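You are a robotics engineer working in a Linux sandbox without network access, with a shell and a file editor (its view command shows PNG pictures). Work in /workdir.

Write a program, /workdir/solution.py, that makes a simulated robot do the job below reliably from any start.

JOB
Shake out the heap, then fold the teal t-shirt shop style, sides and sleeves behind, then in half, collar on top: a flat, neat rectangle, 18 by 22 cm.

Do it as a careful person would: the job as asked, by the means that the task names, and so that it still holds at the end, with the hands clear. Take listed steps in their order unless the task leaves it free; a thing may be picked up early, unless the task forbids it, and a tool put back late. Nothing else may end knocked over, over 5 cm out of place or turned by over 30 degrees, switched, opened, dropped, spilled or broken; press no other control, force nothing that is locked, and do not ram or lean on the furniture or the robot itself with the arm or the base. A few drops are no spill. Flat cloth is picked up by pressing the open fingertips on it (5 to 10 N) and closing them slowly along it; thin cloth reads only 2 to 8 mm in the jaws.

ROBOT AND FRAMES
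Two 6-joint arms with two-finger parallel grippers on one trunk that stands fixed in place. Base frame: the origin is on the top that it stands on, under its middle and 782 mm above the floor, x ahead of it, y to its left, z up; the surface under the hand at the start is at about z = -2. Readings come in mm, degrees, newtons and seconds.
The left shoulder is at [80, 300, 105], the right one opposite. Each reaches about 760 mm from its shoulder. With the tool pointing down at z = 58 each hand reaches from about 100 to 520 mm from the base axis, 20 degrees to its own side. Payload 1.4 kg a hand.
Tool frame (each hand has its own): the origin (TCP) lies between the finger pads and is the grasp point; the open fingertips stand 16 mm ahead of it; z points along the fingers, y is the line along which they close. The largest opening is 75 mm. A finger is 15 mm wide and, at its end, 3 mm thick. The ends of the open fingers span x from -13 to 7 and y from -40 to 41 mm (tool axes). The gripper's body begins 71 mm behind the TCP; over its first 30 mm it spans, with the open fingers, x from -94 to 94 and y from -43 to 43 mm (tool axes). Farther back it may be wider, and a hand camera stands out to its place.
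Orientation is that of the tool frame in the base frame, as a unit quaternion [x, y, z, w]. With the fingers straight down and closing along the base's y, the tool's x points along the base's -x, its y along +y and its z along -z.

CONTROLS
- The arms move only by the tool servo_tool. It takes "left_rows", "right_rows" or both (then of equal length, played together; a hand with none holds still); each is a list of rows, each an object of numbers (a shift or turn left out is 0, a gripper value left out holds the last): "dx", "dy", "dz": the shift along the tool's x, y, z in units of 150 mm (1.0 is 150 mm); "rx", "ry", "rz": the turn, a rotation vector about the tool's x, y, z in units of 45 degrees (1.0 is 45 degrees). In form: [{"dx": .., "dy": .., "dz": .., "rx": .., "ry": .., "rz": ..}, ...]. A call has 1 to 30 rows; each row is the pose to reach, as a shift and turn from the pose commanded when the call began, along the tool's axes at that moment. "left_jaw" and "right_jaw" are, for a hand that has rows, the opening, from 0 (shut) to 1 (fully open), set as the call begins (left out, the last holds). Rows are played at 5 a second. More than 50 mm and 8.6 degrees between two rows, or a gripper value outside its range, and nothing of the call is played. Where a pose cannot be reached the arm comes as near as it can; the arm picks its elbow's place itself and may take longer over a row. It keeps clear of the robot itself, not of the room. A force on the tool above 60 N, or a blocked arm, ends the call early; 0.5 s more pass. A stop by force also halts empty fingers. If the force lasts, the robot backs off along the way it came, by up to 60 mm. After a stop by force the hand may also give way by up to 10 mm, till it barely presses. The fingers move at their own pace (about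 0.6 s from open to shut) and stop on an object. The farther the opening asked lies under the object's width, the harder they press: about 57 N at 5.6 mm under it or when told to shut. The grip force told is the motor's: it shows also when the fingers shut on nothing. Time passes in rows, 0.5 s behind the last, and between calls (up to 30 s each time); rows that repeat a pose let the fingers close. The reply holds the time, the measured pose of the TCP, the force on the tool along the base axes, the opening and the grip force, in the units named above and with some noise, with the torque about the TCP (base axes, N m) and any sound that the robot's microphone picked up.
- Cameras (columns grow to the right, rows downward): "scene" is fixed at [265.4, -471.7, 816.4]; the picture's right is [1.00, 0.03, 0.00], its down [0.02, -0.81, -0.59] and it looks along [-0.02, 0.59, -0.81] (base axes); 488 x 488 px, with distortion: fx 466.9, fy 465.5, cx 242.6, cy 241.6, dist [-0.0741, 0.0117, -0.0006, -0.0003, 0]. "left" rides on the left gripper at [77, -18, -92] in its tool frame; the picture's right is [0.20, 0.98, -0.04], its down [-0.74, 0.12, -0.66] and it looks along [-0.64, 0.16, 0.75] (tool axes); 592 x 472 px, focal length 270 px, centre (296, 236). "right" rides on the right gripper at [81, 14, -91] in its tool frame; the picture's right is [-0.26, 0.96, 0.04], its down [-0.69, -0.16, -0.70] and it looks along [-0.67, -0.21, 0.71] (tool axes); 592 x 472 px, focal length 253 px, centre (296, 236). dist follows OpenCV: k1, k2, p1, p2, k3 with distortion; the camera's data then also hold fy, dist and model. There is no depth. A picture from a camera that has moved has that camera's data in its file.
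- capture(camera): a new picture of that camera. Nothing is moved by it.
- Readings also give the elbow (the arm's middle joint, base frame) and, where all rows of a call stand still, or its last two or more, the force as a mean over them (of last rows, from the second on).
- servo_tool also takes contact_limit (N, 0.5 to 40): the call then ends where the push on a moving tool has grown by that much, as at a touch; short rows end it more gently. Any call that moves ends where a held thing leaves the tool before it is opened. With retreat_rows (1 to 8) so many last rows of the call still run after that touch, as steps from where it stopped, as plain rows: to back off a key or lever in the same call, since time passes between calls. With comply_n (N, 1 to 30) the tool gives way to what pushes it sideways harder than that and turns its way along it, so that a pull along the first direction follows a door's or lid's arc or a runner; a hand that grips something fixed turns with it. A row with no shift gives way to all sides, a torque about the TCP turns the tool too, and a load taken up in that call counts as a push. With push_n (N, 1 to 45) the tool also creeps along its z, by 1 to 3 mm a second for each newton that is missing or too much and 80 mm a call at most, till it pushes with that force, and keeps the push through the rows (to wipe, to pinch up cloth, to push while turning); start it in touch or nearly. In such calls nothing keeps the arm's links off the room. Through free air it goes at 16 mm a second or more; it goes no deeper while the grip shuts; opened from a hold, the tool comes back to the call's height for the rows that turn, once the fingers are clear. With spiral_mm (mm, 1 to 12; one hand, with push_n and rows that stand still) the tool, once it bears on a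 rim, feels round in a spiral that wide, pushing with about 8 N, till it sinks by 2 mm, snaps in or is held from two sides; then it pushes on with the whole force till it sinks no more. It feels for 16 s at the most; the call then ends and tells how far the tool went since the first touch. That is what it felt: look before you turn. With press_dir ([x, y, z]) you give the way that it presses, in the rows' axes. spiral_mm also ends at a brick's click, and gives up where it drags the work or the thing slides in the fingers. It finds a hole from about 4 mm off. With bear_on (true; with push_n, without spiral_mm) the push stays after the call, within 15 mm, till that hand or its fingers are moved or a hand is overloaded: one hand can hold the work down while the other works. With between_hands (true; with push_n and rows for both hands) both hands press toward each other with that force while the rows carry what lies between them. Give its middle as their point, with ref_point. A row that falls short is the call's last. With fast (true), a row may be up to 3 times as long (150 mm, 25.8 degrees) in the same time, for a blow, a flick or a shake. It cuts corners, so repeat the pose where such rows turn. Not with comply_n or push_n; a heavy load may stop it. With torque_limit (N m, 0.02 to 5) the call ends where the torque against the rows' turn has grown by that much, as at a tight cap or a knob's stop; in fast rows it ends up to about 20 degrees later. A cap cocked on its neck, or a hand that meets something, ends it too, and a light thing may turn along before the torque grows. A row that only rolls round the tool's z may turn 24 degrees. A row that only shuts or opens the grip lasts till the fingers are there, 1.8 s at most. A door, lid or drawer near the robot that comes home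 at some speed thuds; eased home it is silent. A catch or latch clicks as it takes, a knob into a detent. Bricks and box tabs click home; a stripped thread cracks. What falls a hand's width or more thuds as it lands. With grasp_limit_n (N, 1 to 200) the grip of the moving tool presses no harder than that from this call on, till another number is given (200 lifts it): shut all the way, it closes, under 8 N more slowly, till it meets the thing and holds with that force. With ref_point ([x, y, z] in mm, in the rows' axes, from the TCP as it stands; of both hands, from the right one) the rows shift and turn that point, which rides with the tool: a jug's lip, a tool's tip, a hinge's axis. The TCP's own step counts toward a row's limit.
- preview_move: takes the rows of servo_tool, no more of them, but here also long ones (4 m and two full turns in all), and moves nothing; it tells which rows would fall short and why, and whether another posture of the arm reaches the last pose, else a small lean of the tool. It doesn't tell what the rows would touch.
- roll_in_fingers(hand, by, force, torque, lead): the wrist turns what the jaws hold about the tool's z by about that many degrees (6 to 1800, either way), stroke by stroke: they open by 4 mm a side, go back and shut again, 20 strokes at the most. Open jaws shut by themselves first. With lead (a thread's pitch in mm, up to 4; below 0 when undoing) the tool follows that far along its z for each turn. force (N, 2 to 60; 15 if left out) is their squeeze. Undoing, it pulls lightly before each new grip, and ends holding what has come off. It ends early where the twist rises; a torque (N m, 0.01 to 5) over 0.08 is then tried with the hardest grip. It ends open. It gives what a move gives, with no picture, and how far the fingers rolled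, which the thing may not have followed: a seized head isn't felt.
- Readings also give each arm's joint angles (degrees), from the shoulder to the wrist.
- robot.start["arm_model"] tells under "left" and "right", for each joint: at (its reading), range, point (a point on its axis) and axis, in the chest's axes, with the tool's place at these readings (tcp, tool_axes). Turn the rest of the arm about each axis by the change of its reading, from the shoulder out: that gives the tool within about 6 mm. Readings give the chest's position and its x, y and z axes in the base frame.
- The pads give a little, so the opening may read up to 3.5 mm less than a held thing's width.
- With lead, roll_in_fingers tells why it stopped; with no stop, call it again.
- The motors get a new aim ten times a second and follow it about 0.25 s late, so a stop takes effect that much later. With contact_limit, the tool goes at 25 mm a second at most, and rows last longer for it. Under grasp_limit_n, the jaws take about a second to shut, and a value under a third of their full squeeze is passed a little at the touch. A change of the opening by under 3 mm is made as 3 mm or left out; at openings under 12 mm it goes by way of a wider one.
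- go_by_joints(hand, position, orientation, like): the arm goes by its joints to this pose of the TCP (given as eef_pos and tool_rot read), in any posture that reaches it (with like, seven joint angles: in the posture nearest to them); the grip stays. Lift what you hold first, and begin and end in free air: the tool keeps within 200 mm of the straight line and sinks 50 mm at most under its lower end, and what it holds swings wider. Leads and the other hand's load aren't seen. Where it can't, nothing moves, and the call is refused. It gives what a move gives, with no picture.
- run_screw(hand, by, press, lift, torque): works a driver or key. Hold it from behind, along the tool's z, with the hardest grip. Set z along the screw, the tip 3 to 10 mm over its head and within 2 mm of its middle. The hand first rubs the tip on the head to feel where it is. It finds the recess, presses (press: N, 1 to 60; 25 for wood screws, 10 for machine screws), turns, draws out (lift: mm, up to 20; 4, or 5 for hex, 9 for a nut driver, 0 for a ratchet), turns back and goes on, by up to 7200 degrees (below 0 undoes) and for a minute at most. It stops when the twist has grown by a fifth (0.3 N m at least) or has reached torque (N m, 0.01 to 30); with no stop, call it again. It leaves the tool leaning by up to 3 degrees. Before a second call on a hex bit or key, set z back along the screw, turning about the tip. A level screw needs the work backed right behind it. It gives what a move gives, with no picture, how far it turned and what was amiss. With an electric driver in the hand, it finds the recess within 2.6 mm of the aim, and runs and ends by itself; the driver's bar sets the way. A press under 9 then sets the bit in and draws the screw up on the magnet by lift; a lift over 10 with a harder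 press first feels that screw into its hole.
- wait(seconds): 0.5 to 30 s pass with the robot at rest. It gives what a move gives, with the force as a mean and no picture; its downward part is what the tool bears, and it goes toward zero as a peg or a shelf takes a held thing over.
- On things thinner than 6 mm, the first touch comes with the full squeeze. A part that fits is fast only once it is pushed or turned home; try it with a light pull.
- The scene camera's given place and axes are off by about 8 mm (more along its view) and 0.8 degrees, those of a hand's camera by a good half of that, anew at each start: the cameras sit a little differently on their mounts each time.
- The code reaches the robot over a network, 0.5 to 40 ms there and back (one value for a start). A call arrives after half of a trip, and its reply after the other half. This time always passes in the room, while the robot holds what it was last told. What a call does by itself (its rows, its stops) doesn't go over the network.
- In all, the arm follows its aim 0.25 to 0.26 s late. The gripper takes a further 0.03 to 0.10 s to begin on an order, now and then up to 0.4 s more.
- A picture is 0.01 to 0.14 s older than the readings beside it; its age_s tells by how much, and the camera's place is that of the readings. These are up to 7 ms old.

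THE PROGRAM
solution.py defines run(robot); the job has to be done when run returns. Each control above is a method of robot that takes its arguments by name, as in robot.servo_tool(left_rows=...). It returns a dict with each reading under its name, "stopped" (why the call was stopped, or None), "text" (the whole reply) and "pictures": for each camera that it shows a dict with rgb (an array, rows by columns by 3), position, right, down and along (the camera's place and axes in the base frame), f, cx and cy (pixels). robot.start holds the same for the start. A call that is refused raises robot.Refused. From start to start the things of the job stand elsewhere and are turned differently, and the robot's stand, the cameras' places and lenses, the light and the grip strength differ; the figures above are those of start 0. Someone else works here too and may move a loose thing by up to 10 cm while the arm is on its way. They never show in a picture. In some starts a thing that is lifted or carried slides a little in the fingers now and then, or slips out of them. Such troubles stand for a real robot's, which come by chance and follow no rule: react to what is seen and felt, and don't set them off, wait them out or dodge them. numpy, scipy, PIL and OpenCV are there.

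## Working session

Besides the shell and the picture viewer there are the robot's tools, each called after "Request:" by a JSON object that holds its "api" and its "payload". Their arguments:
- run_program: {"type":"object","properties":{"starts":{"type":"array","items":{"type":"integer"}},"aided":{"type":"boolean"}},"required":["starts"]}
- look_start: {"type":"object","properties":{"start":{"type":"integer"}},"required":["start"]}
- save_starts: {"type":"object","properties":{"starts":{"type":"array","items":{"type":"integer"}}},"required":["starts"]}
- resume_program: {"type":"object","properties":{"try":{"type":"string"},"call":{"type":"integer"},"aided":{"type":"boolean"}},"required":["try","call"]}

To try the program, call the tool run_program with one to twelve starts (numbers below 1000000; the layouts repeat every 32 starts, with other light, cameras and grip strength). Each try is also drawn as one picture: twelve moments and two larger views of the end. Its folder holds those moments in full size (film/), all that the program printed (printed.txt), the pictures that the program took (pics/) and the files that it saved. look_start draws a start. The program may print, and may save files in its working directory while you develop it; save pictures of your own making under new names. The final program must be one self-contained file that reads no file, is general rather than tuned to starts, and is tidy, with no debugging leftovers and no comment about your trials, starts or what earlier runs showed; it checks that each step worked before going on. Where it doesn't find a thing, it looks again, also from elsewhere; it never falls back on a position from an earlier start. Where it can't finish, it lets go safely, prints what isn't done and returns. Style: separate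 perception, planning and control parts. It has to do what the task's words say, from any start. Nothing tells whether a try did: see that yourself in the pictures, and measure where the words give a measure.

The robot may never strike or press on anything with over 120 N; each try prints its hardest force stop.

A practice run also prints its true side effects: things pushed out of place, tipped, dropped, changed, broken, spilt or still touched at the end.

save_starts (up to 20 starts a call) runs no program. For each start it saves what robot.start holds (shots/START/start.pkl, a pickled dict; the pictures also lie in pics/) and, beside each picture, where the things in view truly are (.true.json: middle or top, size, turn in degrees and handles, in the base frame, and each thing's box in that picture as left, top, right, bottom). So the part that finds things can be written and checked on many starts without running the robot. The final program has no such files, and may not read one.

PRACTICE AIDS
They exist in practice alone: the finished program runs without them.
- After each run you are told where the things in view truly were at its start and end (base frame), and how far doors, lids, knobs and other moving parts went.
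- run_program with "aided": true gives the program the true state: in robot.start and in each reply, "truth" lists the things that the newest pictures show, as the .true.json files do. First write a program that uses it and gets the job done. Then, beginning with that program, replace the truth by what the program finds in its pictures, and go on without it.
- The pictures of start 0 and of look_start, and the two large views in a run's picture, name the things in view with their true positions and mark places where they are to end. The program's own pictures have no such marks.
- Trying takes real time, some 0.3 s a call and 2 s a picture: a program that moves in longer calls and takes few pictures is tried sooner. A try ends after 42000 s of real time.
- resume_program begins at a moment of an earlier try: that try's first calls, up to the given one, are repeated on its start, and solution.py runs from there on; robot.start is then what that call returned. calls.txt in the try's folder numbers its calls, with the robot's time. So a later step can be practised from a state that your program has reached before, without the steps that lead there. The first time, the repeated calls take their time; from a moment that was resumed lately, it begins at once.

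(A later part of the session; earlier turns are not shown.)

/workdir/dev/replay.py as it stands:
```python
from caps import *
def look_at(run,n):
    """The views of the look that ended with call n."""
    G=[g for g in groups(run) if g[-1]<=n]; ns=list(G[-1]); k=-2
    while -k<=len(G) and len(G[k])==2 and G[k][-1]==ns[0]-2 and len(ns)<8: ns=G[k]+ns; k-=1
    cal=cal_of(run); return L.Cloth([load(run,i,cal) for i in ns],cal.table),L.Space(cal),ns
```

```bash
cd /workdir && cat src/25_cloth*
```

```text
# ======================================================================================================
# Perception: the shirt on the table
# ======================================================================================================

def tints(rgb):
    """Logarithmic green-over-red and blue-over-green of a picture."""
    level = np.log(np.asarray(rgb, np.float32) + 8)
    return level[..., 1] - level[..., 0], level[..., 2] - level[..., 1]


def is_teal(rgb):
    green, blue = tints(rgb)
    return (green > 0.14) & (blue > -0.55 * green - 0.02) & (blue < 0.7 * green)


def is_foreign(rgb):
    """Colours that the wooden table does not have."""
    green, blue = tints(rgb)
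    return (green > 0.1) | (green + blue > 0.35)


def is_robot(rgb):
    green, blue = tints(rgb)
    return (np.abs(green) < 0.13) & (np.abs(blue) < 0.15) & (rgb.mean(-1) < 105)


def largest_part(mask):
    count, labels, stats, _ = cv2.connectedComponentsWithStats(mask.astype(np.uint8))
    return labels == 1 + np.argmax(stats[1:, cv2.CC_STAT_AREA]) if count > 1 else np.zeros_like(mask, bool)


def evenly(polygon, spacing=4.0):
    """Evenly spaced places round a polygon."""
    edge = np.vstack([polygon, polygon[:1]])
    way = np.r_[0, np.cumsum(norm(np.diff(edge, axis=0)))]
    at = np.linspace(0, way[-1], max(int(way[-1] / spacing), 8), endpoint=False)
    return np.c_[np.interp(at, way, edge[:, 0]), np.interp(at, way, edge[:, 1])]


def outline_of(mask):
    """The outer edge of a map mask, anticlockwise seen from above."""
    contours, _ = cv2.findContours(mask.astype(np.uint8), cv2.RETR_EXTERNAL, cv2.CHAIN_APPROX_NONE)
    return evenly(ndimage.gaussian_filter1d(cell_to_xy(max(contours, key=len)[:, 0]), 1.5, axis=0, mode="wrap"))


def sample(image, xy):
    cells = np.round(xy_to_cell(xy)).astype(int)
    return image[np.clip(cells[..., 1], 0, MAP_SHAPE[0] - 1), np.clip(cells[..., 0], 0, MAP_SHAPE[1] - 1)]


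def normals_of(outline, reach=3):
    """Outward directions along an anticlockwise outline."""
    along = np.roll(outline, -reach, 0) - np.roll(outline, reach, 0)
    return np.c_[along[:, 1], -along[:, 0]] / np.maximum(norm(along), 1e-9)[:, None]


def distance_to(mask):
    return CELL * np.minimum(cv2.distanceTransform((~mask).astype(np.uint8), cv2.DIST_L2, 5), 500)


def paint(polygon):
    return cv2.fillPoly(np.zeros(MAP_SHAPE, np.uint8), [np.round(8 * xy_to_cell(polygon)).astype(np.int32)], 1, shift=3) > 0


class Cloth:
    """The shirt's footprint on the table, merged from several views, and the other things round it."""

    def __init__(self, views, table, earlier=None):
        self.views = views
        self.layers = [(rgb, seen & ~is_robot(rgb)) for rgb, seen in (view.on_plane(table + 4) for view in views)]
        self.looks = sum(seen.astype(int) for _, seen in self.layers)
        self.teal = largest_part(grow(grow(self._agreed(is_teal, 2), 4), -4))
        self.mask = ndimage.binary_fill_holes(self.teal)
        self.print_area = self.unteal_area(self.mask)
        self.others = np.where(grow(self.mask, 12), earlier is not None and earlier.others, self._agreed(is_foreign, 8))
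        self.standing = self.others & self._agreed(lambda rgb: tints(rgb)[1] > 0.1, 6)
        self.area = self.mask.sum() * CELL ** 2
        if self.area > 0:
            self.middle = np.array([MAP_X[self.mask].mean(), MAP_Y[self.mask].mean()], float)
            self.outline = outline_of(self.mask)
            self.normals = normals_of(self.outline)

    def _agreed(self, test, least):
        votes = sum((test(rgb) & seen).astype(int) for rgb, seen in self.layers)
        return grow(grow(votes > 0.6 * self.looks, -least), least)

    def unteal_area(self, within):
        return np.sum(grow(within & ~self.teal & (self.looks > 0), -4)) * CELL ** 2

    def fully_seen(self):
        return self.area > 0 and np.mean(sample(self.looks, self.outline + 12 * self.normals) < 2) < 0.03

    def ends(self):
        """The two places on the edge that lie farthest apart."""
        apart = norm(self.outline[:, None] - self.outline)
        return self.outline[list(np.unravel_index(apart.argmax(), apart.shape))]

    def inward(self, xy, radius=45.0):
        """The direction from a place on the edge into the cloth."""
        near = self.mask & (np.hypot(MAP_X - xy[0], MAP_Y - xy[1]) < radius)
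        return unit(np.array([MAP_X[near].mean(), MAP_Y[near].mean()]) - xy if near.any() else self.middle - xy)

    def corners(self, radius=40.0):
        """Places where the edge juts out, each with the angle that the cloth fills round it."""
        kernel = disc(radius).astype(np.float32)
        filled = 2 * np.pi * sample(cv2.filter2D(self.mask.astype(np.float32), -1, kernel / kernel.sum()), self.outline)
        filled = ndimage.gaussian_filter1d(filled, 1.0, mode="wrap")
        sharpest = (filled == ndimage.minimum_filter1d(filled, 19, mode="wrap")) & (filled < np.radians(160))
        return list(zip(self.outline[sharpest], filled[sharpest]))

    def edge_near(self, xy):
        return self.outline[norm(self.outline - xy).argmin()]


# Half of the flat shirt, as (across, from the hem up); the other half is its mirror image.
HEM_CORNER, ARMPIT, CUFF_LOW, CUFF_HIGH, SHOULDER_END, NECK_SIDE, NECK = HALF_SHIRT = np.array(
    [[156.0, 0], [156, 250], [193, 231], [245, 306], [153, 377], [53, 430], [0, 419]])
SLEEVE_ROOT = np.array([185.0, 348.0])
OTHER_SIDE = np.array([-1.0, 1.0])
PATTERN = np.vstack([HALF_SHIRT, HALF_SHIRT[-2::-1] * OTHER_SIDE])
PATTERN_AREA = cv2.contourArea(PATTERN.astype(np.float32))
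PATTERN_MIDDLE = np.array([0.0, 215.0])
PATTERN_EDGE = evenly(PATTERN)
FOLDED_WIDTH, FOLDED_LENGTH = 180.0, 220.0
CREASE = FOLDED_WIDTH / 2 - 2


def shape_with(folded):
    """The pattern's edge when the given sides (1, -1) are folded in."""
    low, high = (side * CREASE if side in folded else side * np.inf for side in (-1, 1))
    return evenly(np.c_[np.clip(PATTERN_EDGE[:, 0], low, high), PATTERN_EDGE[:, 1]])


class Layout:
    """Where the flat pattern lies: its middle, the heading from collar to hem, and its size; or an array of such."""

    def __init__(self, middle, hemward, scale=1.0):
        self.middle, self.hemward, self.scale = np.asarray(middle, float), hemward, scale
        self.axes = np.stack([across(bearing(hemward)).T, -bearing(hemward).T], -2)

    def place(self, points):
        return self.middle + self.scale * (np.asarray(points, float) - PATTERN_MIDDLE) @ self.axes

    def local(self, xy):
        return PATTERN_MIDDLE + (xy - self.middle) @ self.axes.T / self.scale


class Match:
    """The layout of the pattern that best explains a footprint, and how well it does.

    With `hemward`, the shirt is known to lie at about that heading, with the sides in `folded` folded in.
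    """

    def __init__(self, cloth, hemward=None, folded=()):
        self.cloth, self.folded = cloth, folded
        self.shape = shape_with(folded)
        self.normals = normals_of(self.shape, 2)
        self.layout = max(map(self._refine, self._guesses(hemward)), key=self._score)
        self.inside = paint(self.layout.place(self.shape))
        self.cover = np.sum(self.inside & cloth.mask) / self.inside.sum()
        self.spill = np.sum(cloth.mask & ~grow(self.inside, 8)) / self.inside.sum()
        self.on_edge = self._agreement(self.layout) > 0.5
        self.is_open = self.cover > 0.62 and self.on_edge.mean() > 0.33
        self.face_up = cloth.print_area > 400

    def follows(self, a, b):
        """The share of the pattern's edge from corner a to corner b along which the cloth's edge runs."""
        return self.on_edge[norm(self.shape - a) + norm(self.shape - b) < norm(a - b) + 0.1].mean()

    def hem_shows(self):
        sides = [self.follows(HEM_CORNER * (side, 1), ARMPIT * (side, 1)) for side in (1, -1)]
        return self.cover > 0.42 and self.spill < 0.06 and self.follows(-HEM_CORNER, HEM_CORNER) > 0.6 and min(sides) > 0.3

    def edge_at(self, point, is_corner=False):
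        """The place on the cloth's edge that stands for a point of the pattern."""
        xy = self.layout.place(point)
        return self.cloth.edge_near(xy + 40 * is_corner * unit(xy - self.layout.middle))

    def flaw(self):
        """How far the cloth falls short of the shape or juts out of it, leaving out sleeves that are yet to be folded."""
        u, v = self.shape.T
        firm = self.shape[np.isin(np.sign(u), self.folded) | (np.abs(u) < 110) | (v < 170)]
        u, v = self.layout.local(self.cloth.outline).T
        jut = sample(distance_to(self.inside), self.cloth.outline[(np.abs(u) < 70) | (v < 170)])
        return max(np.percentile(self._shortfall(firm), 96), np.percentile(jut, 98))

    def sleeve_flaw(self):
        """How far the sleeves fall short of showing beside the shoulders."""
        return self._shortfall(np.array([SLEEVE_ROOT, SLEEVE_ROOT * OTHER_SIDE])).max()

    def _shortfall(self, points):
        return sample(distance_to(self.cloth.mask), self.layout.place(points))

    def sleeve_tip(self, side):
        """The place on the edge that juts out farthest on one side of the chest."""
        u, v = self.layout.local(self.cloth.outline).T
        return self.cloth.outline[np.argmax(side * u * (v > 215))]

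    def crease_at(self, side, length):
        """How far a folded side's edge truly lies from the middle line, at so many mm from the hem."""
        u, v = self.layout.local(self.cloth.outline).T
        on_crease = (side * self.cloth.normals @ self.layout.axes[0] > 0.7) & (np.abs(v - length) < 25)
        return np.median(side * u[on_crease]) if on_crease.any() else CREASE

    def _guesses(self, about_heading, count=12, step=8.0):
        outline, normals = self.cloth.outline[::2] - self.cloth.middle, self.cloth.normals[::2]
        headings = np.radians(range(0, 360, 4)) if about_heading is None else about_heading + np.radians(range(-40, 41, 4))
        bins = np.arange(-240, 241, step)
        peaks = []
        for hemward in headings:
            trial = Layout((0, 0), hemward)
            i, j = np.nonzero(normals @ (self.normals[::2] @ trial.axes).T > np.cos(np.radians(15)))
            shifts = outline[i] - trial.place(self.shape[::2])[j]
            votes = cv2.GaussianBlur(np.histogram2d(*shifts.T, bins=(bins, bins))[0], (0, 0), 1.2)
            _, top, _, cell = cv2.minMaxLoc(votes.T)
            peaks.append((top, Layout(self.cloth.middle + bins[list(cell)] + step / 2, hemward)))
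        tops = np.array([top for top, _ in peaks])
        best = np.flatnonzero(tops == ndimage.maximum_filter1d(tops, 3, mode="wrap"))
        return [peaks[k][1] for k in best[np.argsort(-tops[best])][:count]]

    def _pairs(self, layout):
        """For each place on the pattern's edge: the offset to the cloth's edge, and how alike they run."""
        edge, normals = layout.place(self.shape), self.normals @ layout.axes
        nearest = cKDTree(self.cloth.outline).query(edge)[1]
        alike = np.clip((np.sum(normals * self.cloth.normals[nearest], 1) - 0.8) / 0.15, 0, 1)
        return edge, normals, self.cloth.outline[nearest] - edge, alike

    def _refine(self, layout):
        for tolerance in (20, 14, 10, 7, 7):
            edge, normals, offset, alike = self._pairs(layout)
            arm = edge - layout.middle
            jacobian = np.c_[normals, arm[:, 0] * normals[:, 1] - arm[:, 1] * normals[:, 0], np.sum(arm * normals, 1)]
            weighted = jacobian.T * alike * np.exp(-0.5 * (norm(offset) / tolerance) ** 2)
            prior = np.array([0.5, 0.5, 1e4, 1e6])
            change = np.linalg.solve(weighted @ jacobian + np.diag(prior),
                                     weighted @ np.sum(offset * normals, 1) + prior * [0, 0, 0, 1 - layout.scale])
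            layout = Layout(layout.middle + change[:2], layout.hemward + change[2],
                            np.clip(layout.scale + change[3], 0.93, 1.07))
        return layout

    def _agreement(self, layout):
        _, _, offset, alike = self._pairs(layout)
        return alike * np.exp(-0.5 * (norm(offset) / 10) ** 2)

    def _score(self, layout):
        spill = np.sum(self.cloth.mask & ~paint(layout.place(self.shape))) * CELL ** 2
        return self._agreement(layout).mean() - (0.5 if self.folded else 2) * spill / PATTERN_AREA


class Packet:
    """Measures of the folded shirt."""

    def __init__(self, cloth):
        hull = cv2.convexHull(cloth.outline.astype(np.float32))
        self.width, self.length = sorted(cv2.minAreaRect(hull)[1])
        self.fill = cv2.contourArea(hull) / (self.width * self.length)
        self.front_shows = cloth.unteal_area(grow(paint(hull[:, 0]), -20)) > 600

    def is_neat(self, tolerance):
        return (max(abs(self.width - FOLDED_WIDTH), abs(self.length - FOLDED_LENGTH)) < tolerance
                and self.fill > 0.85 and self.front_shows)
```

```bash
cd /workdir && cat src/45_skills* ; cat dev/smoke.py
```

```text
class Handler:
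    """Handles cloth: pinches, lifts, shakes, lays and lets go."""

    PINCH_FORCE, SLIDE_FORCE, TAUT_LAG = 11.0, 6.0, 6.0

    def __init__(self, rig):
        self.rig, self.space = rig, rig.space

    def check_held(self, hands):
        if not all(self.rig.holds(hand) for hand in hands):
            raise Setback("the cloth is not in the fingers")

    def check_unmoved(self, cloth, hand, xy):
        """Compares a close view of a grip's surroundings with the footprint that the grip was planned on."""
        rgb, seen = self.rig.view(hand).on_plane(self.space.table + 4)
        near = seen & (np.hypot(MAP_X - xy[0], MAP_Y - xy[1]) < 90)
        wrong = np.where(is_teal(rgb), ~grow(cloth.mask | cloth.others, 35), grow(cloth.teal, -18))
        if np.sum(wrong & near) > 0.12 * near.sum():
            raise Setback("the shirt has been moved")

    def press(self, cloth, grips, opening, force):
        """Presses the open fingers on the cloth. Returns how far under the table each hand is commanded for it."""
        rig = self.rig
        depths = dict.fromkeys(grips, force - 7)

        def pressed():
            return {hand: self.space.over(hand, *grip, -depths[hand]) for hand, grip in grips.items()}

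        above = self.space.stations(grips, HOVER if cloth.area > 0.3 * PATTERN_AREA else HOVER + 40)
        rig.travel({**PARKED, **above}, dict.fromkeys(grips, opening / JAW_SPAN))
        for hand, grip in grips.items():
            self.check_unmoved(cloth, hand, grip.xy)
        rig.move(*(self.space.stations(grips, height + 7 - force) for height in (39, 24, 15, 7)), pressed())
        for _ in range(3):
            missing = {hand: force - rig.reading[hand + "_wrist_force"][2] for hand in grips}
            if max(missing.values()) < 0:
                break
            depths = {hand: depths[hand] + np.clip((missing[hand] + 3) / 2.5, 0, 5) for hand in grips}
            rig.move(pressed())
        return depths

    def pinch(self, cloth, grips, opening):
        self.press(cloth, grips, opening, self.PINCH_FORCE)
        self.rig.set_jaws(dict.fromkeys(grips, 0.0))
        self.rig.move(self.space.stations(grips, 0), self.space.stations(grips, 10))
        self.check_held(grips)

    def withdraw(self, hands, away=(0, 0)):
        """Lifts open hands off the cloth; they draw back toward their own sides where it is narrow."""
        rig, space = self.rig, self.space
        for back in (0, 20, 45):
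            with contextlib.suppress(Setback):
                homeward = {hand: back * unit((300, 180 * SIDE[hand]) - rig.place(hand)[:2]) for hand in hands}
                return rig.move(*({hand: space.shifted(hand, rig.joints[hand], np.r_[away + share * homeward[hand], rise])
                                   for hand in hands} for share, rise in ((0.2, 12), (1, HOVER))))
        raise Setback("the hands cannot be lifted")

    def let_go(self, hands, away=(0, 0), opening=38):
        places = [self.rig.place(hand)[:2] for hand in hands]
        self.rig.set_jaws(dict.fromkeys(hands, opening / JAW_SPAN))
        with contextlib.suppress(Setback):
            self.withdraw(hands, away)
        return places

    def carry_out(self, cloth, move):
        """Makes a move that spreads the shirt. Returns the places at which the hands let go."""
        self.pinch(cloth, move.grips, WIDE)
        if len(move.grips) == 2:
            return self.spread(Hold(self.space, move.grips, cloth.middle), move.lays)
        self.rig.move(self.space.stations(move.grips, 60))
        return self.draw_out(*move.grips)

    def draw_out(self, hand):
        """Lifts the shirt by one place till it hangs, and lays it across the table."""
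        rig = self.rig
        rig.travel({OTHER[hand]: PARKED[OTHER[hand]]})
        for reach in (150, 125, 100, 75):
            way = [(np.array([280.0, SIDE[hand] * y]), height) for y, height in
                   ((100, 330), (50 - reach, 500), (-reach, 410), (30, 190), (200, 50), (230, 25))]
            rows = self.space.route(rig.joints, [{hand: self.space.over(hand, xy, tool_axes(self.space.outward(hand, xy)), height)}
                                                 for xy, height in way])
            if self.space.is_clear(rig.joints, rows):
                break
        rig.follow(rows)
        self.check_held([hand])
        return self.let_go([hand], opening=50)

    def stretch(self, hold, lay):
        """Draws the hands apart till the cloth between them is straight."""
        def pull():
            return self.rig.lag("right")[1] - self.rig.lag("left")[1]

        while pull() < self.TAUT_LAG and hold.widen(lay):
            self.rig.move(hold.aloft(lay))
            self.check_held(HANDS)
        hold.span -= 14 + max(pull(), 0)

    def spread(self, hold, lays):
        """Lifts the shirt with both hands, stretches and shakes it, and lays it down."""
        rig = self.rig
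        rig.move(*hold.lifting(lays[0]))
        self.check_held(HANDS)
        self.stretch(hold, lays[0])
        rig.move(*hold.shaking(lays[0]), pace=3)
        self.check_held(HANDS)
        for hold.span, lay in itertools.product(hold.span - np.array([0, 30, 70, 120]), lays):
            way = hold.way_down(lay)
            if way:
                lead, rows, swings = way
                rig.follow(self.space.route(rig.joints, [hold.aloft(lay)]) + lead)
                rig.pause(2.0 if swings else 1.0)
                rig.follow(rows, fast=swings)
                return self.let_go(HANDS, 12 * lay.way)
        raise Setback("there is no room to lay the shirt down")

    def stroke(self, cloth, stroke):
        """Makes one stroke of the folding."""
        rig = self.rig
        if stroke.name == "slide":
            rig.move(*stroke.stations(self.press(cloth, stroke.grips, NARROW, self.SLIDE_FORCE)))
        else:
            self.pinch(cloth, stroke.grips, NARROW)
            rig.move(*stroke.stations())
            self.check_held(stroke.grips)
            rig.set_jaws(dict.fromkeys(stroke.grips, 22 / JAW_SPAN))
        rig.move(*stroke.exit)

    def pat(self, poses):
        """Presses the folded shirt flat."""
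        self.rig.travel({**PARKED, **self.space.stations(poses[0], 90)}, dict.fromkeys(poses[0], WIDE / JAW_SPAN))
        self.rig.move(*(self.space.stations(pose, height) for pose in poses for height in (70, 45, 30, 20, 13, 9, 9, 30, 70)))

    def recover(self):
        """Lowers whatever is held to the table, lets go and lifts both hands clear."""
        rig = self.rig
        holding = [hand for hand in HANDS if rig.holds(hand)]
        with contextlib.suppress(Setback):
            if len(holding) == 1 and rig.place(*holding)[2] > 150:
                self.draw_out(*holding)
        for height in (50, 150):
            lifted = {hand: Grip(np.clip(rig.place(hand)[:2], (260, -120), (330, 120)), rig.pose(hand)[1])
                      for hand in HANDS if rig.holds(hand) and rig.place(hand)[2] > height + 60}
            with contextlib.suppress(Setback):
                if lifted:
                    rig.move({**PARKED, **self.space.stations(lifted, height)} if len(lifted) == len(holding)
                             else self.space.stations(lifted, height))
        rig.set_jaws(dict.fromkeys(HANDS, 0.6))
        for hand in HANDS:
            with contextlib.suppress(Setback):
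                if rig.place(hand)[2] < 100:
                    self.withdraw([hand])


from fake import *
import caps,cv2,types
VERBOSE[0]=False
sys.modules['lib']=L; caps.L=L
import replay; replay.L=L
R=Fake(); _s=R.servo_tool
import io,contextlib
def quiet(**k):
    with contextlib.redirect_stdout(io.StringIO()): return _s(**k)
R.servo_tool=quiet
rig=L.Rig(R); rig.calibration=caps.cal_of('/workdir/runs/018_start3'); rig.space=L.Space(rig.calibration)
seq=iter([('018',24),('018',41),('018',58),('018',81),('018',103),('027',56),('024',29),('024',48),('028',38),('029',26),('029',26)]*2)
def look():
    rig.anchor()
    for d in L.VIEWPOINTS[:2]: rig.travel({h:L.posture(h,d) for h in L.HANDS})
    r,n=next(seq); return replay.look_at('/workdir/runs/%s_start3'%r,n)[0]
rig.look=look; L.Handler.check_unmoved=lambda *a:None
L.Job(rig).do()
```

```bash
cd /workdir && cat src/10_arm.py src/20_camera.py
```

```text
# ======================================================================================================
# Geometry and arm model
# ======================================================================================================

def about(axis, angle):
    """The rotation matrix about a coordinate axis, for one angle or an array of them."""
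    i, j = (axis + 1) % 3, (axis + 2) % 3
    turn = np.zeros(np.shape(angle) + (3, 3))
    turn[..., axis, axis] = 1
    turn[..., i, i] = turn[..., j, j] = np.cos(angle)
    turn[..., j, i] = np.sin(angle)
    turn[..., i, j] = -turn[..., j, i]
    return turn


rx, ry, rz = (functools.partial(about, axis) for axis in range(3))


def wrap(angle, period=2 * np.pi):
    return (angle + period / 2) % period - period / 2


def norm(v):
    return np.linalg.norm(v, axis=-1)


def unit(v):
    v = np.asarray(v, float)
    return v / max(norm(v), 1e-9)


def across(v):
    """The plane vector a quarter turn to the left of v."""
    return np.array([-v[1], v[0]])


def heading(v):
    return np.arctan2(v[1], v[0])


def bearing(a):
    return np.array([np.cos(a), np.sin(a)])


def turn_between(a, b):
    return np.arccos(np.clip((np.sum(a * b) - 1) / 2, -1, 1))


SHOULDER = np.array([20.0, 0.0, 105.0])
UPPER_ARM, FOREARM, FOREARM_BEND, WRIST_LINK = 264.0, 252.2, np.radians(13.76), 74.1
WRIST_TO_TCP = np.array([44.0, 0.0, 166.1])
JOINT_LOW = np.radians([-140.0, -40.0, 24.0, -86.0, -86.0, -115.0])
JOINT_HIGH = np.radians([140.0, 115.0, 170.0, 86.0, 86.0, 115.0])
JOINT_HOME = np.radians([0.0, 25.0, 72.0, 83.0, 0.0, 0.0])
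MIRROR = {"left": np.ones(6), "right": np.array([-1.0, 1, 1, 1, -1, -1])}
FINGER_TIP = np.array([[-13.0, 0.0, 16.0], [7.0, 0.0, 16.0]])
JAW_SPAN = 75.0
# Spheres (x, y, z, radius) round the hand, in the tool frame, and round the wrist motor, in its link's frame.
HAND_BALLS = np.array([[-3, 0, 2, 16], [-15, 0, -28, 30], [-40, 0, -62, 48], [-44, 0, -88, 62],
                       [-44, 0, -130, 40], [-44, 0, -166, 45], [12, 0, -122, 22], [48, 0, -112, 24],
                       [86, 0, -102, 38]], float)
WRIST_BALLS = np.array([[-62, 0, 0, 52], [-45, 0, -45, 42]], float)
BALL_RADII = np.r_[HAND_BALLS[:, 3], WRIST_BALLS[:, 3], 60, 70, 62, 55, 50, 45, np.full(6, 40.0)]
WRIST_BALL, FIRST_ARM_BALL = 5, len(HAND_BALLS) + len(WRIST_BALLS)


class Arm:
    """Kinematics of one arm. Joint vectors are motor angles; `offset` is what the links truly differ by."""

    def __init__(self, hand, offset=np.zeros(6)):
        self.hand = hand
        self.base = np.array([60.0, 300.0 * SIDE[hand], 0.0])
        self.origin, self.offset = self.base, np.zeros(6)
        if offset.any():
            self.origin = self.base + self.pose(JOINT_HOME)[0] - self.pose(JOINT_HOME + offset)[0]
            self.offset = offset

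    def read(self, reading):
        j, s = reading[self.hand + "_joint angles"], SIDE[self.hand]
        return np.radians([-s * j[0], j[1], j[3], j[4], -s * (j[5] - 90), -s * j[6]])

    def _chain(self, q):
        q = q + self.offset
        yaw = rz(q[0])
        shoulder = self.origin + yaw @ SHOULDER
        elbow = shoulder + yaw @ ry(q[1])[:, 2] * UPPER_ARM
        knuckle = elbow + yaw @ ry(q[1] + q[2] - FOREARM_BEND)[:, 2] * FOREARM
        link = yaw @ ry(q[1] + q[2] + q[3])
        return shoulder, elbow, knuckle, knuckle + link[:, 2] * WRIST_LINK, link, link @ rx(q[4]) @ rz(q[5])

    def pose(self, q):
        """Place and axes of the tool."""
        *_, wrist, _, axes = self._chain(q)
        return wrist + axes @ WRIST_TO_TCP, axes

    def balls(self, q):
        """Centres of the spheres that cover the arm, in the order of BALL_RADII."""
        shoulder, elbow, knuckle, wrist, link, axes = self._chain(q)
        s = np.arange(6)[:, None] / 5
        return np.vstack([wrist + (WRIST_TO_TCP + HAND_BALLS[:, :3]) @ axes.T, wrist + WRIST_BALLS[:, :3] @ link.T,
                          elbow + s * (knuckle - elbow), shoulder + s * (elbow - shoulder)])

    def solve(self, place, axes):
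        """Joints for a pose of the tool, or None."""
        wrist = place - axes @ WRIST_TO_TCP - self.origin
        yaw = heading(wrist)
        local = rz(-yaw) @ axes
        swing = -np.arcsin(np.clip(local[1, 2], -1, 1))
        pitch = (np.arctan2(local[0, 2], local[2, 2]) + 1.2) % (2 * np.pi) - 1.2
        roll = heading((ry(pitch) @ rx(swing)).T @ local[:, 0])
        out = np.hypot(wrist[0], wrist[1]) - SHOULDER[0] - WRIST_LINK * np.sin(pitch)
        lift, bend = self._two_links(out, wrist[2] - SHOULDER[2] - WRIST_LINK * np.cos(pitch), FOREARM)
        q = np.array([yaw, lift, bend + FOREARM_BEND, pitch - lift - bend - FOREARM_BEND, swing, roll]) - self.offset
        return q if allowed(q) else None

    def solve_place(self, place, wrists):
        """For rows of the three wrist joints: the joints that put the TCP at a place, and the tool's axes."""
        flex, swing, roll = (wrists + self.offset[3:]).T
        link = ry(flex)
        hand = link @ rx(swing) @ rz(roll)
        x, y, z = (ry(-FOREARM_BEND)[:, 2] * FOREARM + link[:, :, 2] * WRIST_LINK + hand @ WRIST_TO_TCP).T
        aim = place - self.origin
        out = np.sqrt(np.maximum(aim[0] ** 2 + aim[1] ** 2 - y ** 2, 0))
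        lift, bend = self._two_links(np.where(out > 0, out, np.nan) - SHOULDER[0], aim[2] - SHOULDER[2], np.hypot(x, z))
        yaw, bend = heading(aim) - np.arctan2(y, out), bend - np.arctan2(x, z)
        return np.c_[yaw, lift, bend, flex, swing, roll] - self.offset, rz(yaw) @ ry(lift + bend) @ hand

    @staticmethod
    def _two_links(out, rise, second):
        c = (out ** 2 + rise ** 2 - UPPER_ARM ** 2 - second ** 2) / (2 * UPPER_ARM * second)
        bend = np.arccos(np.where(np.abs(c) < 0.985, c, np.nan))
        return np.arctan2(out, rise) - np.arctan2(second * np.sin(bend), UPPER_ARM + second * c), bend


def allowed(q):
    return np.all((q >= JOINT_LOW - 1e-6) & (q <= JOINT_HIGH + 1e-6), axis=-1)


NOMINAL = {hand: Arm(hand) for hand in HANDS}


def gap_between(balls_a, balls_b):
    return (norm(balls_a[:, None] - balls_b) - BALL_RADII[:, None] - BALL_RADII).min()


# ======================================================================================================
# Perception: cameras and their calibration on the table's grain
# ======================================================================================================

CELL, MAP_CORNER, MAP_SHAPE = 2.0, np.array([780.0, 560.0]), (410, 530)
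MAP_X, MAP_Y = np.meshgrid(*(np.float32(c - CELL * np.arange(n)) for c, n in zip(MAP_CORNER, MAP_SHAPE)),
                           indexing="ij")
SPHERE = np.array([unit(np.array(c) - 1) for c in np.ndindex(3, 3, 3)])


def cell_to_xy(cells):
    return MAP_CORNER - CELL * np.asarray(cells, float)[..., ::-1]


def xy_to_cell(xy):
    return ((MAP_CORNER - np.asarray(xy, float)[..., :2]) / CELL)[..., ::-1]


def disc(radius):
    size = 2 * int(round(radius / CELL)) + 1
    return cv2.getStructuringElement(cv2.MORPH_ELLIPSE, (size, size))


def grow(mask, radius):
    """Dilates a map mask by so many mm; erodes it where the radius is below 0."""
    return (cv2.dilate if radius > 0 else cv2.erode)(mask.astype(np.uint8), disc(abs(radius))) > 0


class View:
    """One picture with its camera's model and the pixels that the robot does not hide."""

    def __init__(self, camera, picture, reading):
        self.camera = camera
        self.rgb = np.ascontiguousarray(picture["rgb"])
        self.focal = np.array([picture["f"], picture.get("fy", picture["f"])])
        self.centre = np.array([picture["cx"], picture["cy"]])
        self.k1, self.k2 = picture.get("dist", (0.0, 0.0))[:2]
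        axes = np.array([picture["right"], picture["down"], picture["along"]]).T
        self.given = np.array(picture["position"], float), Rotation.from_matrix(axes).as_matrix()
        self.place, self.axes = self.given
        self.joints = {hand: NOMINAL[hand].read(reading) for hand in HANDS}
        self.free = np.full(self.rgb.shape[:2], 255, np.uint8)
        for solid in self._robot_solids(reading):
            pixels, depth = self.project(solid)
            if np.sum(depth > 5) > 2:
                outline = cv2.convexHull(np.clip(pixels[depth > 5], -9000, 9000).astype(np.int32))
                cv2.fillConvexPoly(self.free, outline, 0)

    def _robot_solids(self, reading):
        yield UP * 30 + 62 * SPHERE
        yield np.vstack([UP * z + 30 * SPHERE for z in (60, 300)])
        for hand, arm in NOMINAL.items():
            first = FIRST_ARM_BALL if hand == self.camera else 0
            for centre, radius in zip(arm.balls(self.joints[hand])[first:], BALL_RADII[first:]):
                yield centre + radius * SPHERE
            yield np.vstack([arm.base + UP * z + 45 * SPHERE for z in (30, 70)])
        if self.camera in HANDS:
            tcp, axes = NOMINAL[self.camera].pose(self.joints[self.camera])
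            finger = np.array([(x, y, z) for xs, ys, z in (((-14, 11), (-5, 8), 20), ((-70, -10), (-5, 30), -46),
                                                           ((-70, -10), (-5, 30), -70)) for x in xs for y in ys], float)
            finger[:, 1] += reading[self.camera + "_width"] / 2
            body = np.array(list(itertools.product((-85, -8), (-55, 55), (-60, -125))))
            for solid in (finger, finger * [1, -1, 1], body):
                yield tcp + solid @ axes.T

    def project(self, points):
        local = (points - self.place) @ self.axes
        plain = local[..., :2] / np.maximum(local[..., 2:], 1)
        if self.k1:
            r2 = np.minimum(np.sum(plain ** 2, -1, keepdims=True), 1.0)
            plain = plain * (1 + self.k1 * r2 + self.k2 * r2 ** 2)
        return plain * self.focal + self.centre, local[..., 2]

    def rays_to(self, xy, z):
        """Directions, in the camera's frame, toward points of a level plane."""
        return (np.c_[xy, np.full(len(xy), z)] - self.place) @ self.axes

    def on_plane(self, z):
        """The picture laid on the map at height z, and where it is seen."""
        pixels, depth = self.project(np.dstack([MAP_X, MAP_Y, np.full(MAP_SHAPE, z, np.float32)]))
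        pixels[depth < 1] = -9
        flat = cv2.remap(np.dstack([self.rgb, self.free]), pixels.astype(np.float32), None, cv2.INTER_LINEAR)
        return flat[..., :3].astype(np.float32), flat[..., 3] > 250


def grain(view, z):
    """Contrast-normalised texture of the bare table in a view, and where it is valid."""
    rgb, seen = view.on_plane(z)
    bare = rgb[..., 2] < 0.95 * np.maximum(rgb[..., 0], 0.8 * rgb[..., 1])
    valid = grow(seen & bare & (np.abs(MAP_Y) < 440) & (MAP_X < 680), -4).astype(np.float32)

    def blur(image, sigma):
        return cv2.GaussianBlur(image * valid, (0, 0), sigma) / (cv2.GaussianBlur(valid, (0, 0), sigma) + 1e-4)

    grey = np.log(rgb.mean(-1) + 10)
    detail = blur(grey, 0.7) - blur(grey, 3)
    return detail / np.sqrt(blur(detail ** 2, 3) + 1e-4) * valid, valid


def match_grain(first, second, reach, half=18):
    """Pairs of map places that show the same patch of table in two textures, or None."""
    (a, a_valid), (b, b_valid) = first, second
    b = np.pad(b, reach)
    pairs = []
    for i, j in itertools.product(*(range(half, n - half, 24) for n in MAP_SHAPE)):
        patch = np.s_[i - half:i + half + 1, j - half:j + half + 1]
        if a_valid[patch].mean() < 0.8 or b_valid[patch].mean() < 0.6:
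            continue
        around = b[i - half:i + half + 1 + 2 * reach, j - half:j + half + 1 + 2 * reach]
        score = cv2.matchTemplate(around, a[patch], cv2.TM_CCORR) / (np.sum(a[patch] ** 2) + 1e-6)
        _, top, _, (u, v) = cv2.minMaxLoc(score)
        if top > 0.35 and 0 < u < 2 * reach and 0 < v < 2 * reach:
            du, dv = (0.5 * (lo - hi) / (lo - 2 * top + hi - 1e-9)
                      for lo, hi in ((score[v, u - 1], score[v, u + 1]), (score[v - 1, u], score[v + 1, u])))
            pairs.append(((j, i), (j + u + du - reach, i + v + dv - reach)))
    if len(pairs) < 10:
        return None
    pairs = np.array(pairs, np.float32)
    fit, agree = cv2.findHomography(pairs[:, 0], pairs[:, 1], cv2.RANSAC, 1.2)
    if fit is None or agree.sum() < max(10, 0.3 * len(pairs)):
        return None
    return cell_to_xy(pairs[agree.ravel() > 0])


class Calibration:
    """Table height, joint offsets and camera mounts, adjusted till all views agree on the table's grain."""

    HAND_SPREAD = np.r_[np.radians([0.2, 0.2, 0.2, 2.5, 2, 2]), np.radians([0.3] * 3), [4.0] * 3]
    SCENE_SPREAD = np.r_[np.radians([0.5] * 3), 6, 6, 8]
    PLAY_SPREAD = np.radians([0.1, 0.1, 0.1, 0.3, 0.3, 0.3])
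    SPREAD = np.r_[4.0, HAND_SPREAD, HAND_SPREAD, SCENE_SPREAD]
    SLOTS = {"left": np.arange(1, 13), "right": np.arange(13, 25), "scene": np.arange(25, 31)}
    TABLE_GUESS = -4.0

    def __init__(self):
        self.values = np.zeros(len(self.SPREAD))

    @property
    def table(self):
        return self.TABLE_GUESS + self.values[0]

    def arm(self, hand):
        return Arm(hand, self.values[self.SLOTS[hand]][:6])

    def correct(self, view):
        view.place, view.axes = self._camera(view, np.r_[self.values[self.SLOTS[view.camera]], np.zeros(6)])
        return view

    def fit(self, views):
        """Adjusts the values; tells whether both hands' pictures could be tied together."""
        for reach in (36, 6):
            textures = [grain(self.correct(view), self.table) for view in views]
            links = []
            for i, j in itertools.combinations(range(len(views)), 2):
                pairs = match_grain(textures[i], textures[j], reach)
                if pairs is not None:
                    links.append([(k, views[k].rays_to(pairs[:, n], self.table)) for n, k in enumerate((i, j))])
            tied = [views[k].camera for link in links for k, _ in link]
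            if min(tied.count(hand) for hand in HANDS) < 6:
                return False
            self._adjust(views, links)
        return True

    @staticmethod
    def _camera(view, x):
        place, axes = view.given
        if view.camera == "scene":
            return place + x[3:6], Rotation.from_rotvec(x[:3]).as_matrix() @ axes
        q = view.joints[view.camera]
        read_tcp, read_axes = NOMINAL[view.camera].pose(q)
        tcp, tool = Arm(view.camera, x[:6]).pose(q + x[12:])
        turn = tool @ read_axes.T
        return tcp + turn @ (place - read_tcp) + tool @ x[9:12], turn @ axes @ Rotation.from_rotvec(x[6:9]).as_matrix()

    def _adjust(self, views, links, step=1e-3):
        def hit(camera, rays, z):
            way = rays @ camera[1].T
            return camera[0][:2] + way[:, :2] * (z - camera[0][2]) / way[:, 2:]

        shared = len(self.SPREAD)
        spread = np.r_[self.SPREAD, np.tile(self.PLAY_SPREAD, len(views))]
        slots = [np.r_[self.SLOTS[view.camera], shared + 6 * i + np.arange(6)] for i, view in enumerate(views)]
        x = np.zeros(len(spread))
        for tolerance in (30, 15, 6, 2, 2):
            z = self.TABLE_GUESS + x[0] * spread[0]
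            cameras = [[self._camera(view, (x[k] + nudge) * spread[k]) for nudge in step * np.eye(len(k) + 1)[:, 1:]]
                       for view, k in zip(views, slots)]
            normal, slope = np.eye(len(x)), -x
            for link in links:
                jacobian, miss = np.zeros((len(link[0][1]), 2, len(x))), 0
                for sign, (i, rays) in zip((1, -1), link):
                    hits = np.array([hit(camera, rays, z) for camera in cameras[i]])
                    miss = miss + sign * hits[0]
                    jacobian[:, :, slots[i]] += sign * (hits[1:] - hits[0]).transpose(1, 2, 0) / step
                    jacobian[:, :, 0] += sign * (hit(cameras[i][0], rays, z + spread[0]) - hits[0])
                weight = 0.25 / (1 + (norm(miss) / tolerance) ** 2)
                weighted = (jacobian * weight[:, None, None]).reshape(-1, len(x))
                normal += weighted.T @ jacobian.reshape(-1, len(x))
                slope = slope - weighted.T @ miss.ravel()
            x = x + np.linalg.solve(normal, slope)
        self.values = (x * spread)[:shared]
```

```bash
cd /workdir && cat src/30_motion.py src/32_grips.py src/40_control.py
```

```text
# ======================================================================================================
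# Planning: postures and paths
# ======================================================================================================

ARM_GAP, HOVER = 25.0, 70.0
ROW_SHIFT, ROW_TURN = 48.0, np.radians(8.3)
WRIST_GRID = np.radians(list(itertools.product(range(1, 86, 12), range(-45, 46, 15), range(-96, 97, 16))))
WRIST_NUDGES = np.radians(list(itertools.product(range(-9, 10, 3), repeat=3)))
LEANS = (-30, -20, -10, 0, 10, 20, 30, 38, 45)
Grip = collections.namedtuple("Grip", "xy axes")


def tool_axes(facing, lean=0.0):
    """Fingers down with the camera looking toward the heading `facing`, then swung out that way by `lean`."""
    return rz(facing) @ ry(np.pi - lean)


def posture(hand, degrees):
    return np.radians(degrees) * MIRROR[hand]


PARKED = {hand: posture(hand, (20, -25, 88, 85, 30, -100)) for hand in HANDS}


class Space:
    """Knows where the arms may be, and finds postures and paths there."""

    def __init__(self, calibration):
        self.arms = {hand: calibration.arm(hand) for hand in HANDS}
        self.table = calibration.table

    def margin(self, hand, q):
        """Least room between an arm and the table, the mast, the arms' feet, its own axis, and the room's sides."""
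        arm = self.arms[hand]
        balls = arm.balls(q)
        ahead, radii = balls[:FIRST_ARM_BALL], BALL_RADII[:FIRST_ARM_BALL]
        foot = np.vstack([balls[-6:-2], arm.base + UP * 20, arm.base + UP * 60])
        low = balls[:, 2] - BALL_RADII < 300
        return min((ahead[2:, 2] - radii[2:]).min() - self.table + 8,
                   (norm(balls[:, :2]) - BALL_RADII - np.where(balls[:, 2] - BALL_RADII < 90, 66, 36)).min(),
                   (norm(ahead[:, None] - foot) - radii[:, None]).min() - 44,
                   *(norm((balls[0] - each.base)[:2]) - 150 for each in self.arms.values()),
                   (balls[WRIST_BALL] - arm.base)[:2] @ bearing(q[0]) - 55,
                   385 - (np.abs(balls[low, 1]) + BALL_RADII[low]).max())

    def gap(self, joints):
        return gap_between(*(self.arms[hand].balls(joints[hand]) for hand in HANDS))

    def outward(self, hand, place):
        return heading(place[:2] - self.arms[hand].base[:2])

    def solve(self, hand, place, axes):
        q = self.arms[hand].solve(np.asarray(place, float), axes)
        return q if q is not None and self.margin(hand, q) > 0 else None

    def nearest(self, hand, place, axes):
        """Joints for a place, with the tool turned away from the wanted axes as little as the arm needs."""
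        best = self.solve(hand, place, axes)
        if best is not None:
            return best
        wrists = WRIST_GRID
        for _ in range(2):
            joints, tools = self.arms[hand].solve_place(place, wrists)
            usable = allowed(joints)
            likeness = np.sum(tools[usable] * axes * [0.2, 0.4, 1.0], axis=(1, 2)) - 0.2 * joints[usable, 4] ** 2
            best = next((q for q in joints[usable][np.argsort(-likeness)[:800]] if self.margin(hand, q) > 0), None)
            if best is None:
                raise Setback("a place is out of reach")
            wrists = best[3:] + WRIST_NUDGES
        return best

    def touching(self, xy, axes, height=0.0):
        """The TCP's place when the lowest part of the fingertips stands over xy, `height` above the table."""
        tips = FINGER_TIP @ axes.T
        lowest = np.average(tips, 0, np.exp(-tips[:, 2] / 3))
        return np.r_[xy - lowest[:2], self.table + height - tips[:, 2].min()]

    def over(self, hand, xy, axes, height):
        """Joints that put the fingertips over xy, with the tool as near to the wanted axes as may be."""
        for _ in range(2):
            q = self.nearest(hand, self.touching(np.asarray(xy, float), axes, height), axes)
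            axes = self.arms[hand].pose(q)[1]
        return q

    def along(self, hand, grip, waypoint):
        return self.over(hand, waypoint[:2], rz(waypoint[3]) @ grip.axes, waypoint[2])

    def stations(self, grips, height):
        return {hand: self.over(hand, *grip, height) for hand, grip in grips.items()}

    def shifted(self, hand, q, shift):
        """Joints that move the TCP by a shift while the wrist stays as it is."""
        place, axes = self.arms[hand].pose(q)
        moved = self.arms[hand].solve_place(place + shift, q[None, 3:])[0][0]
        return moved if allowed(moved) else self.nearest(hand, place + shift, axes)

    def pinches(self, hand, xy, closing, slack):
        """Grips at xy whose jaws close within `slack` degrees of a line, with their costs."""
        for twist, lean in itertools.product(range(-90, 270, 15), LEANS):
            axes, skew = tool_axes(heading(closing) + np.radians(twist + 90), np.radians(lean)), abs(wrap(twist, 180))
            q = self.solve(hand, self.touching(xy, axes, -6), axes) if skew <= slack else None
            if q is not None and self.solve(hand, self.touching(xy, axes, 25), axes) is not None:
                yield np.radians(skew + 1.5 * abs(lean - 10)) + 0.25 * q[5] ** 2, Grip(xy, axes)

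    def path(self, start, goal, straight=True, pace=1.0):
        """Rows of joints for both arms from start to goal; with `straight` the TCPs keep to lines."""
        def between(hand, s):
            q = start[hand] + s * (goal[hand] - start[hand])
            if straight and s < 1:
                a, b = ends[hand]
                on_line = self.arms[hand].solve_place(a + s * (b - a), q[None, 3:])[0][0]
                return on_line if allowed(on_line) else q
            return q

        def strain(hand, rows):
            poses = [NOMINAL[hand].pose(q) for q in rows]
            return max(max(norm(b[0] - a[0]) / (ROW_SHIFT * pace), turn_between(a[1], b[1]) / (ROW_TURN * max(pace, 1)))
                       for a, b in zip(poses, poses[1:]))

        ends = {hand: [self.arms[hand].pose(q[hand])[0] for q in (start, goal)] for hand in goal}
        count = 1
        while count < 200:
            rows = {hand: [between(hand, k / count) for k in range(1, count + 1)] for hand in goal}
            worst = max(strain(hand, [start[hand]] + rows[hand]) for hand in goal)
            if worst <= 1:
                return [{**start, **{hand: rows[hand][k] for hand in goal}} for k in range(count)]
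            count = max(count + 1, int(count * worst))
        if straight:
            return self.path(start, goal, False, pace)
        raise Setback("no path was found")

    def is_clear(self, start, rows):
        """Whether rows keep their distances, or at least come no nearer than the start is."""
        least_gap = min(ARM_GAP, self.gap(start) - 3)
        least = {hand: min(0.0, self.margin(hand, start[hand])) - 6 for hand in HANDS}
        return all(self.gap(row) > least_gap and all(self.margin(hand, row[hand]) > least[hand] for hand in HANDS)
                   for row in rows)

    def detour(self, start, goal, straight, pace, depth=3):
        """A path that is bent, where an arm would be cramped on it, by turning the tool."""
        rows = self.path(start, goal, straight, pace)
        room = [min(self.margin(hand, row[hand]) for hand in goal) for row in rows[:-1]]
        if depth and min(room, default=0) < -4:
            with contextlib.suppress(Setback):
                worst = rows[np.argmin(room)]
                via = {hand: self.nearest(hand, *self.arms[hand].pose(worst[hand])) for hand in goal}
                return (self.detour(start, via, straight, pace, depth - 1)
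                        + self.detour({**start, **via}, goal, straight, pace, depth - 1))
        return rows

    def route(self, start, stations, straight=True, pace=1.0):
        rows = []
        for goal in stations:
            rows += self.detour(rows[-1] if rows else start, goal, straight, pace)
        return rows

    def passage(self, start, goal):
        """Rows that take empty hands through free air: together or in turn, and round by stand-offs where need be."""
        def stand_off(joints):
            return {hand: joints[hand] + random.random(6) * (PARKED[hand] - joints[hand]) for hand in goal}

        def height(joints, hand):
            return self.arms[hand].pose(joints[hand])[0][2]

        random = np.random.default_rng(0)
        floor = {hand: min(height(start, hand), height(goal, hand), 130) - 12 for hand in goal}
        for stations in [[goal], [PARKED, goal]] + [[stand_off(start), stand_off(goal), goal] for _ in range(40)]:
            for turns in ([goal], *itertools.permutations([hand] for hand in goal)):
                rows = self.route(start, [{hand: station[hand] for hand in hands} for hands in turns for station in stations],
                                  False, 2)
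                if self.is_clear(start, rows) and all(height(row, hand) > floor[hand] for row in rows for hand in goal):
                    return rows
        raise Setback("the way is not clear")


# ======================================================================================================
# Planning: grips
# ======================================================================================================

MOST_TURN, MOST_TWIST = np.radians(112), np.radians(45)
NARROW, WIDE, EASY_REACH = 26.0, 44.0, 360.0
# What a hand is to do: its path, the line along which its jaws should close, by how many degrees they may
# miss that line, and how far they open.
Track = collections.namedtuple("Track", "path closing slack opening", defaults=[90, NARROW])


def waypoints(places, heights, yaws=0.0):
    """Rows of a path: the fingertips' place, their height over the table, and the hand's turn."""
    return np.c_[places, np.broadcast_to(heights, len(places)), np.broadcast_to(yaws, len(places))]


def is_uncrossed(tracks):
    return abs(wrap(heading(tracks["left"].path[0] - tracks["right"].path[0]) - np.pi / 2)) < MOST_TURN


def assignments(tracks):
    """The ways to give one or two tracks to the hands, the more natural one first."""
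    tracks = sorted(tracks, key=lambda track: -track.path[0, 1])
    if len(tracks) == 1:
        reach = {hand: norm(tracks[0].path[:, :2] - NOMINAL[hand].base[:2]) for hand in HANDS}
        return [{hand: tracks[0]} for hand in sorted(HANDS, key=lambda hand: np.abs(reach[hand] - EASY_REACH).max())]
    return filter(is_uncrossed, (dict(zip(HANDS, order)) for order in (tracks, tracks[::-1])))


def grips_for(space, ground, hand, track):
    """Grips at the start of a track, with costs that grow where the hand has to twist on the way."""
    for cost, grip in space.pinches(hand, track.path[0, :2], track.closing, track.slack):
        if ground.is_bare(grip.xy + np.outer([-0.5, 0.5], grip.axes[:2, 1]) * track.opening):
            with contextlib.suppress(Setback):
                reached = space.arms[hand].pose(space.along(hand, grip, track.path[-1]))[1]
                twist = turn_between(reached, rz(track.path[-1, 3]) @ grip.axes)
                if twist < MOST_TWIST:
                    yield cost + 2 * twist, grip


def grip_choices(space, ground, tracks):
    """Grips for the hands in `tracks` with which the arms keep apart along their paths, best first."""
    @functools.cache
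    def sweep(hand, k):
        grip, path = options[hand][k][1], tracks[hand].path
        with contextlib.suppress(Setback):
            return [space.arms[hand].balls(space.along(hand, grip, point))
                    for point in (path[-1], np.r_[grip.xy, HOVER, 0], *path[:-1:5])]
        return None

    options = {hand: list(grips_for(space, ground, hand, track)) for hand, track in tracks.items()}
    costs = functools.reduce(np.add.outer, (np.array([cost for cost, _ in found]) for found in options.values()))
    for choice in zip(*np.unravel_index(np.argsort(costs, None), costs.shape)) if costs.size else ():
        sweeps = list(map(sweep, tracks, choice))
        if all(sweeps) and (len(sweeps) == 1 or all(gap_between(a, b) > ARM_GAP + 3 for a, b in zip(*sweeps))):
            yield {hand: options[hand][k][1] for hand, k in zip(tracks, choice)}


# ======================================================================================================
# Control
# ======================================================================================================

ROW_KEYS = ("dx", "dy", "dz", "rx", "ry", "rz")
LOOKOUT = (-14, -18, 82, 85, 30, -112)
SURVEY = ((-15, -20, 105, 85, 0, -30), (5, 0, 80, 85, 30, -85), (-10, 10, 58, 85, 20, -112))
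VIEWPOINTS = (LOOKOUT, (0, 8, 58, 85, 15, -100), (8, -12, 72, 85, 0, -70), (-25, -10, 75, 85, 10, -112))


class Rig:
    """Moves the arms and takes pictures; keeps track of what is commanded."""

    def __init__(self, robot):
        self.robot = robot
        self.reading = robot.start
        self.calibration = Calibration()
        self.space = Space(self.calibration)
        self.joints = {hand: NOMINAL[hand].read(self.reading) for hand in HANDS}
        self.jaws = {hand: 1.0 for hand in HANDS}
        self.is_adrift = True
        self.cloth = None

    def pose(self, hand):
        return self.space.arms[hand].pose(self.joints[hand])

    def place(self, hand):
        return self.pose(hand)[0]

    def width(self, hand):
        return self.reading[hand + "_width"]

    def lag(self, hand):
        """How far the tool rests off its command."""
        return np.array(self.reading[hand + "_eef_pos"]) - NOMINAL[hand].pose(self.joints[hand])[0]

    def holds(self, hand):
        return self.jaws[hand] == 0 and self.width(hand) > 0.6

    def call(self, control, **arguments):
        try:
            return getattr(self.robot, control)(**arguments)
        except self.robot.Refused as refusal:
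            raise Setback(f"the robot refused {control}: {refusal}") from refusal

    def view(self, camera):
        picture = self.call("capture", camera=camera)["pictures"][camera]
        return self.calibration.correct(View(camera, picture, self.reading))

    def anchor(self):
        """Commands the present postures as absolute poses, since rows only count from what was commanded last."""
        for hand in HANDS if self.is_adrift else ():
            place, axes = NOMINAL[hand].pose(self.joints[hand])
            with contextlib.suppress(Setback):
                self.reading = self.call("go_by_joints", hand=hand, position=place.tolist(),
                                         orientation=Rotation.from_matrix(axes).as_quat().tolist())
        self.is_adrift = False

    def play(self, rows, jaws=None, **options):
        jaws = jaws or {}
        self.jaws.update(jaws)
        for first in range(0, len(rows), 30):
            batch, call = rows[first:first + 30], dict(options)
            moving = [hand for hand in HANDS if hand in jaws or any(row[hand] is not self.joints[hand] for row in batch)]
            for hand in moving or HANDS:
                origin, frame = NOMINAL[hand].pose(self.joints[hand])
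                steps = [np.r_[frame.T @ (place - origin) / 150, Rotation.from_matrix(frame.T @ axes).as_rotvec(True) / 45]
                         for place, axes in (NOMINAL[hand].pose(row[hand]) for row in batch)]
                call[hand + "_rows"] = [dict(zip(ROW_KEYS, np.round(step, 6).tolist())) for step in steps]
                if hand in jaws:
                    call[hand + "_jaw"] = jaws[hand]
            self.reading = self.call("servo_tool", **call)
            self.joints = dict(batch[-1])
            if self.reading["stopped"] or "out of reach" in self.reading["text"]:
                self.joints = {hand: NOMINAL[hand].read(self.reading) for hand in HANDS}
                self.is_adrift = True
                raise Setback("a move ended early")

    def follow(self, rows, jaws=None, fast=False):
        if not self.space.is_clear(self.joints, rows):
            raise Setback("the way is not clear")
        self.play(rows, jaws, **({"fast": True} if fast else {}))

    def move(self, *stations, jaws=None, straight=True, pace=1.0):
        self.follow(self.space.route(self.joints, stations, straight, pace), jaws, pace > 1)

    def travel(self, goal, jaws=None):
        self.play(self.space.passage(self.joints, goal), jaws, fast=True)

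    def pause(self, seconds):
        self.reading = self.call("wait", seconds=seconds)

    def set_jaws(self, jaws):
        self.play([self.joints], jaws)

    def views_from(self, degrees, shut=True):
        self.travel({hand: posture(hand, degrees) for hand in HANDS}, dict.fromkeys(HANDS, 0.0) if shut else None)
        return [self.view(hand) for hand in HANDS]

    def calibrate(self):
        """Ties the cameras together on pictures of the table, with further pictures if the first ones do not suffice."""
        self.anchor()
        views = []
        for survey in (SURVEY + (LOOKOUT,), VIEWPOINTS[1:]):
            views += [view for degrees in survey for view in self.views_from(degrees)] + [self.view("scene")]
            if self.calibration.fit(views):
                self.space = Space(self.calibration)
                return
        raise Setback("the cameras could not be calibrated")

    def look(self):
        """Looks at the table with both hands' cameras, from further places while the shirt's edge is partly hidden."""
        self.anchor()
        views = []
        for degrees in VIEWPOINTS:
            views += self.views_from(degrees, shut=bool(views))
            cloth = Cloth(views, self.space.table, self.cloth)
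            if len(views) > 2 and cloth.fully_seen():
                break
        if cloth.area < 0.08 * PATTERN_AREA:
            raise Setback("the shirt is not in sight")
        self.cloth = cloth
        return cloth
```

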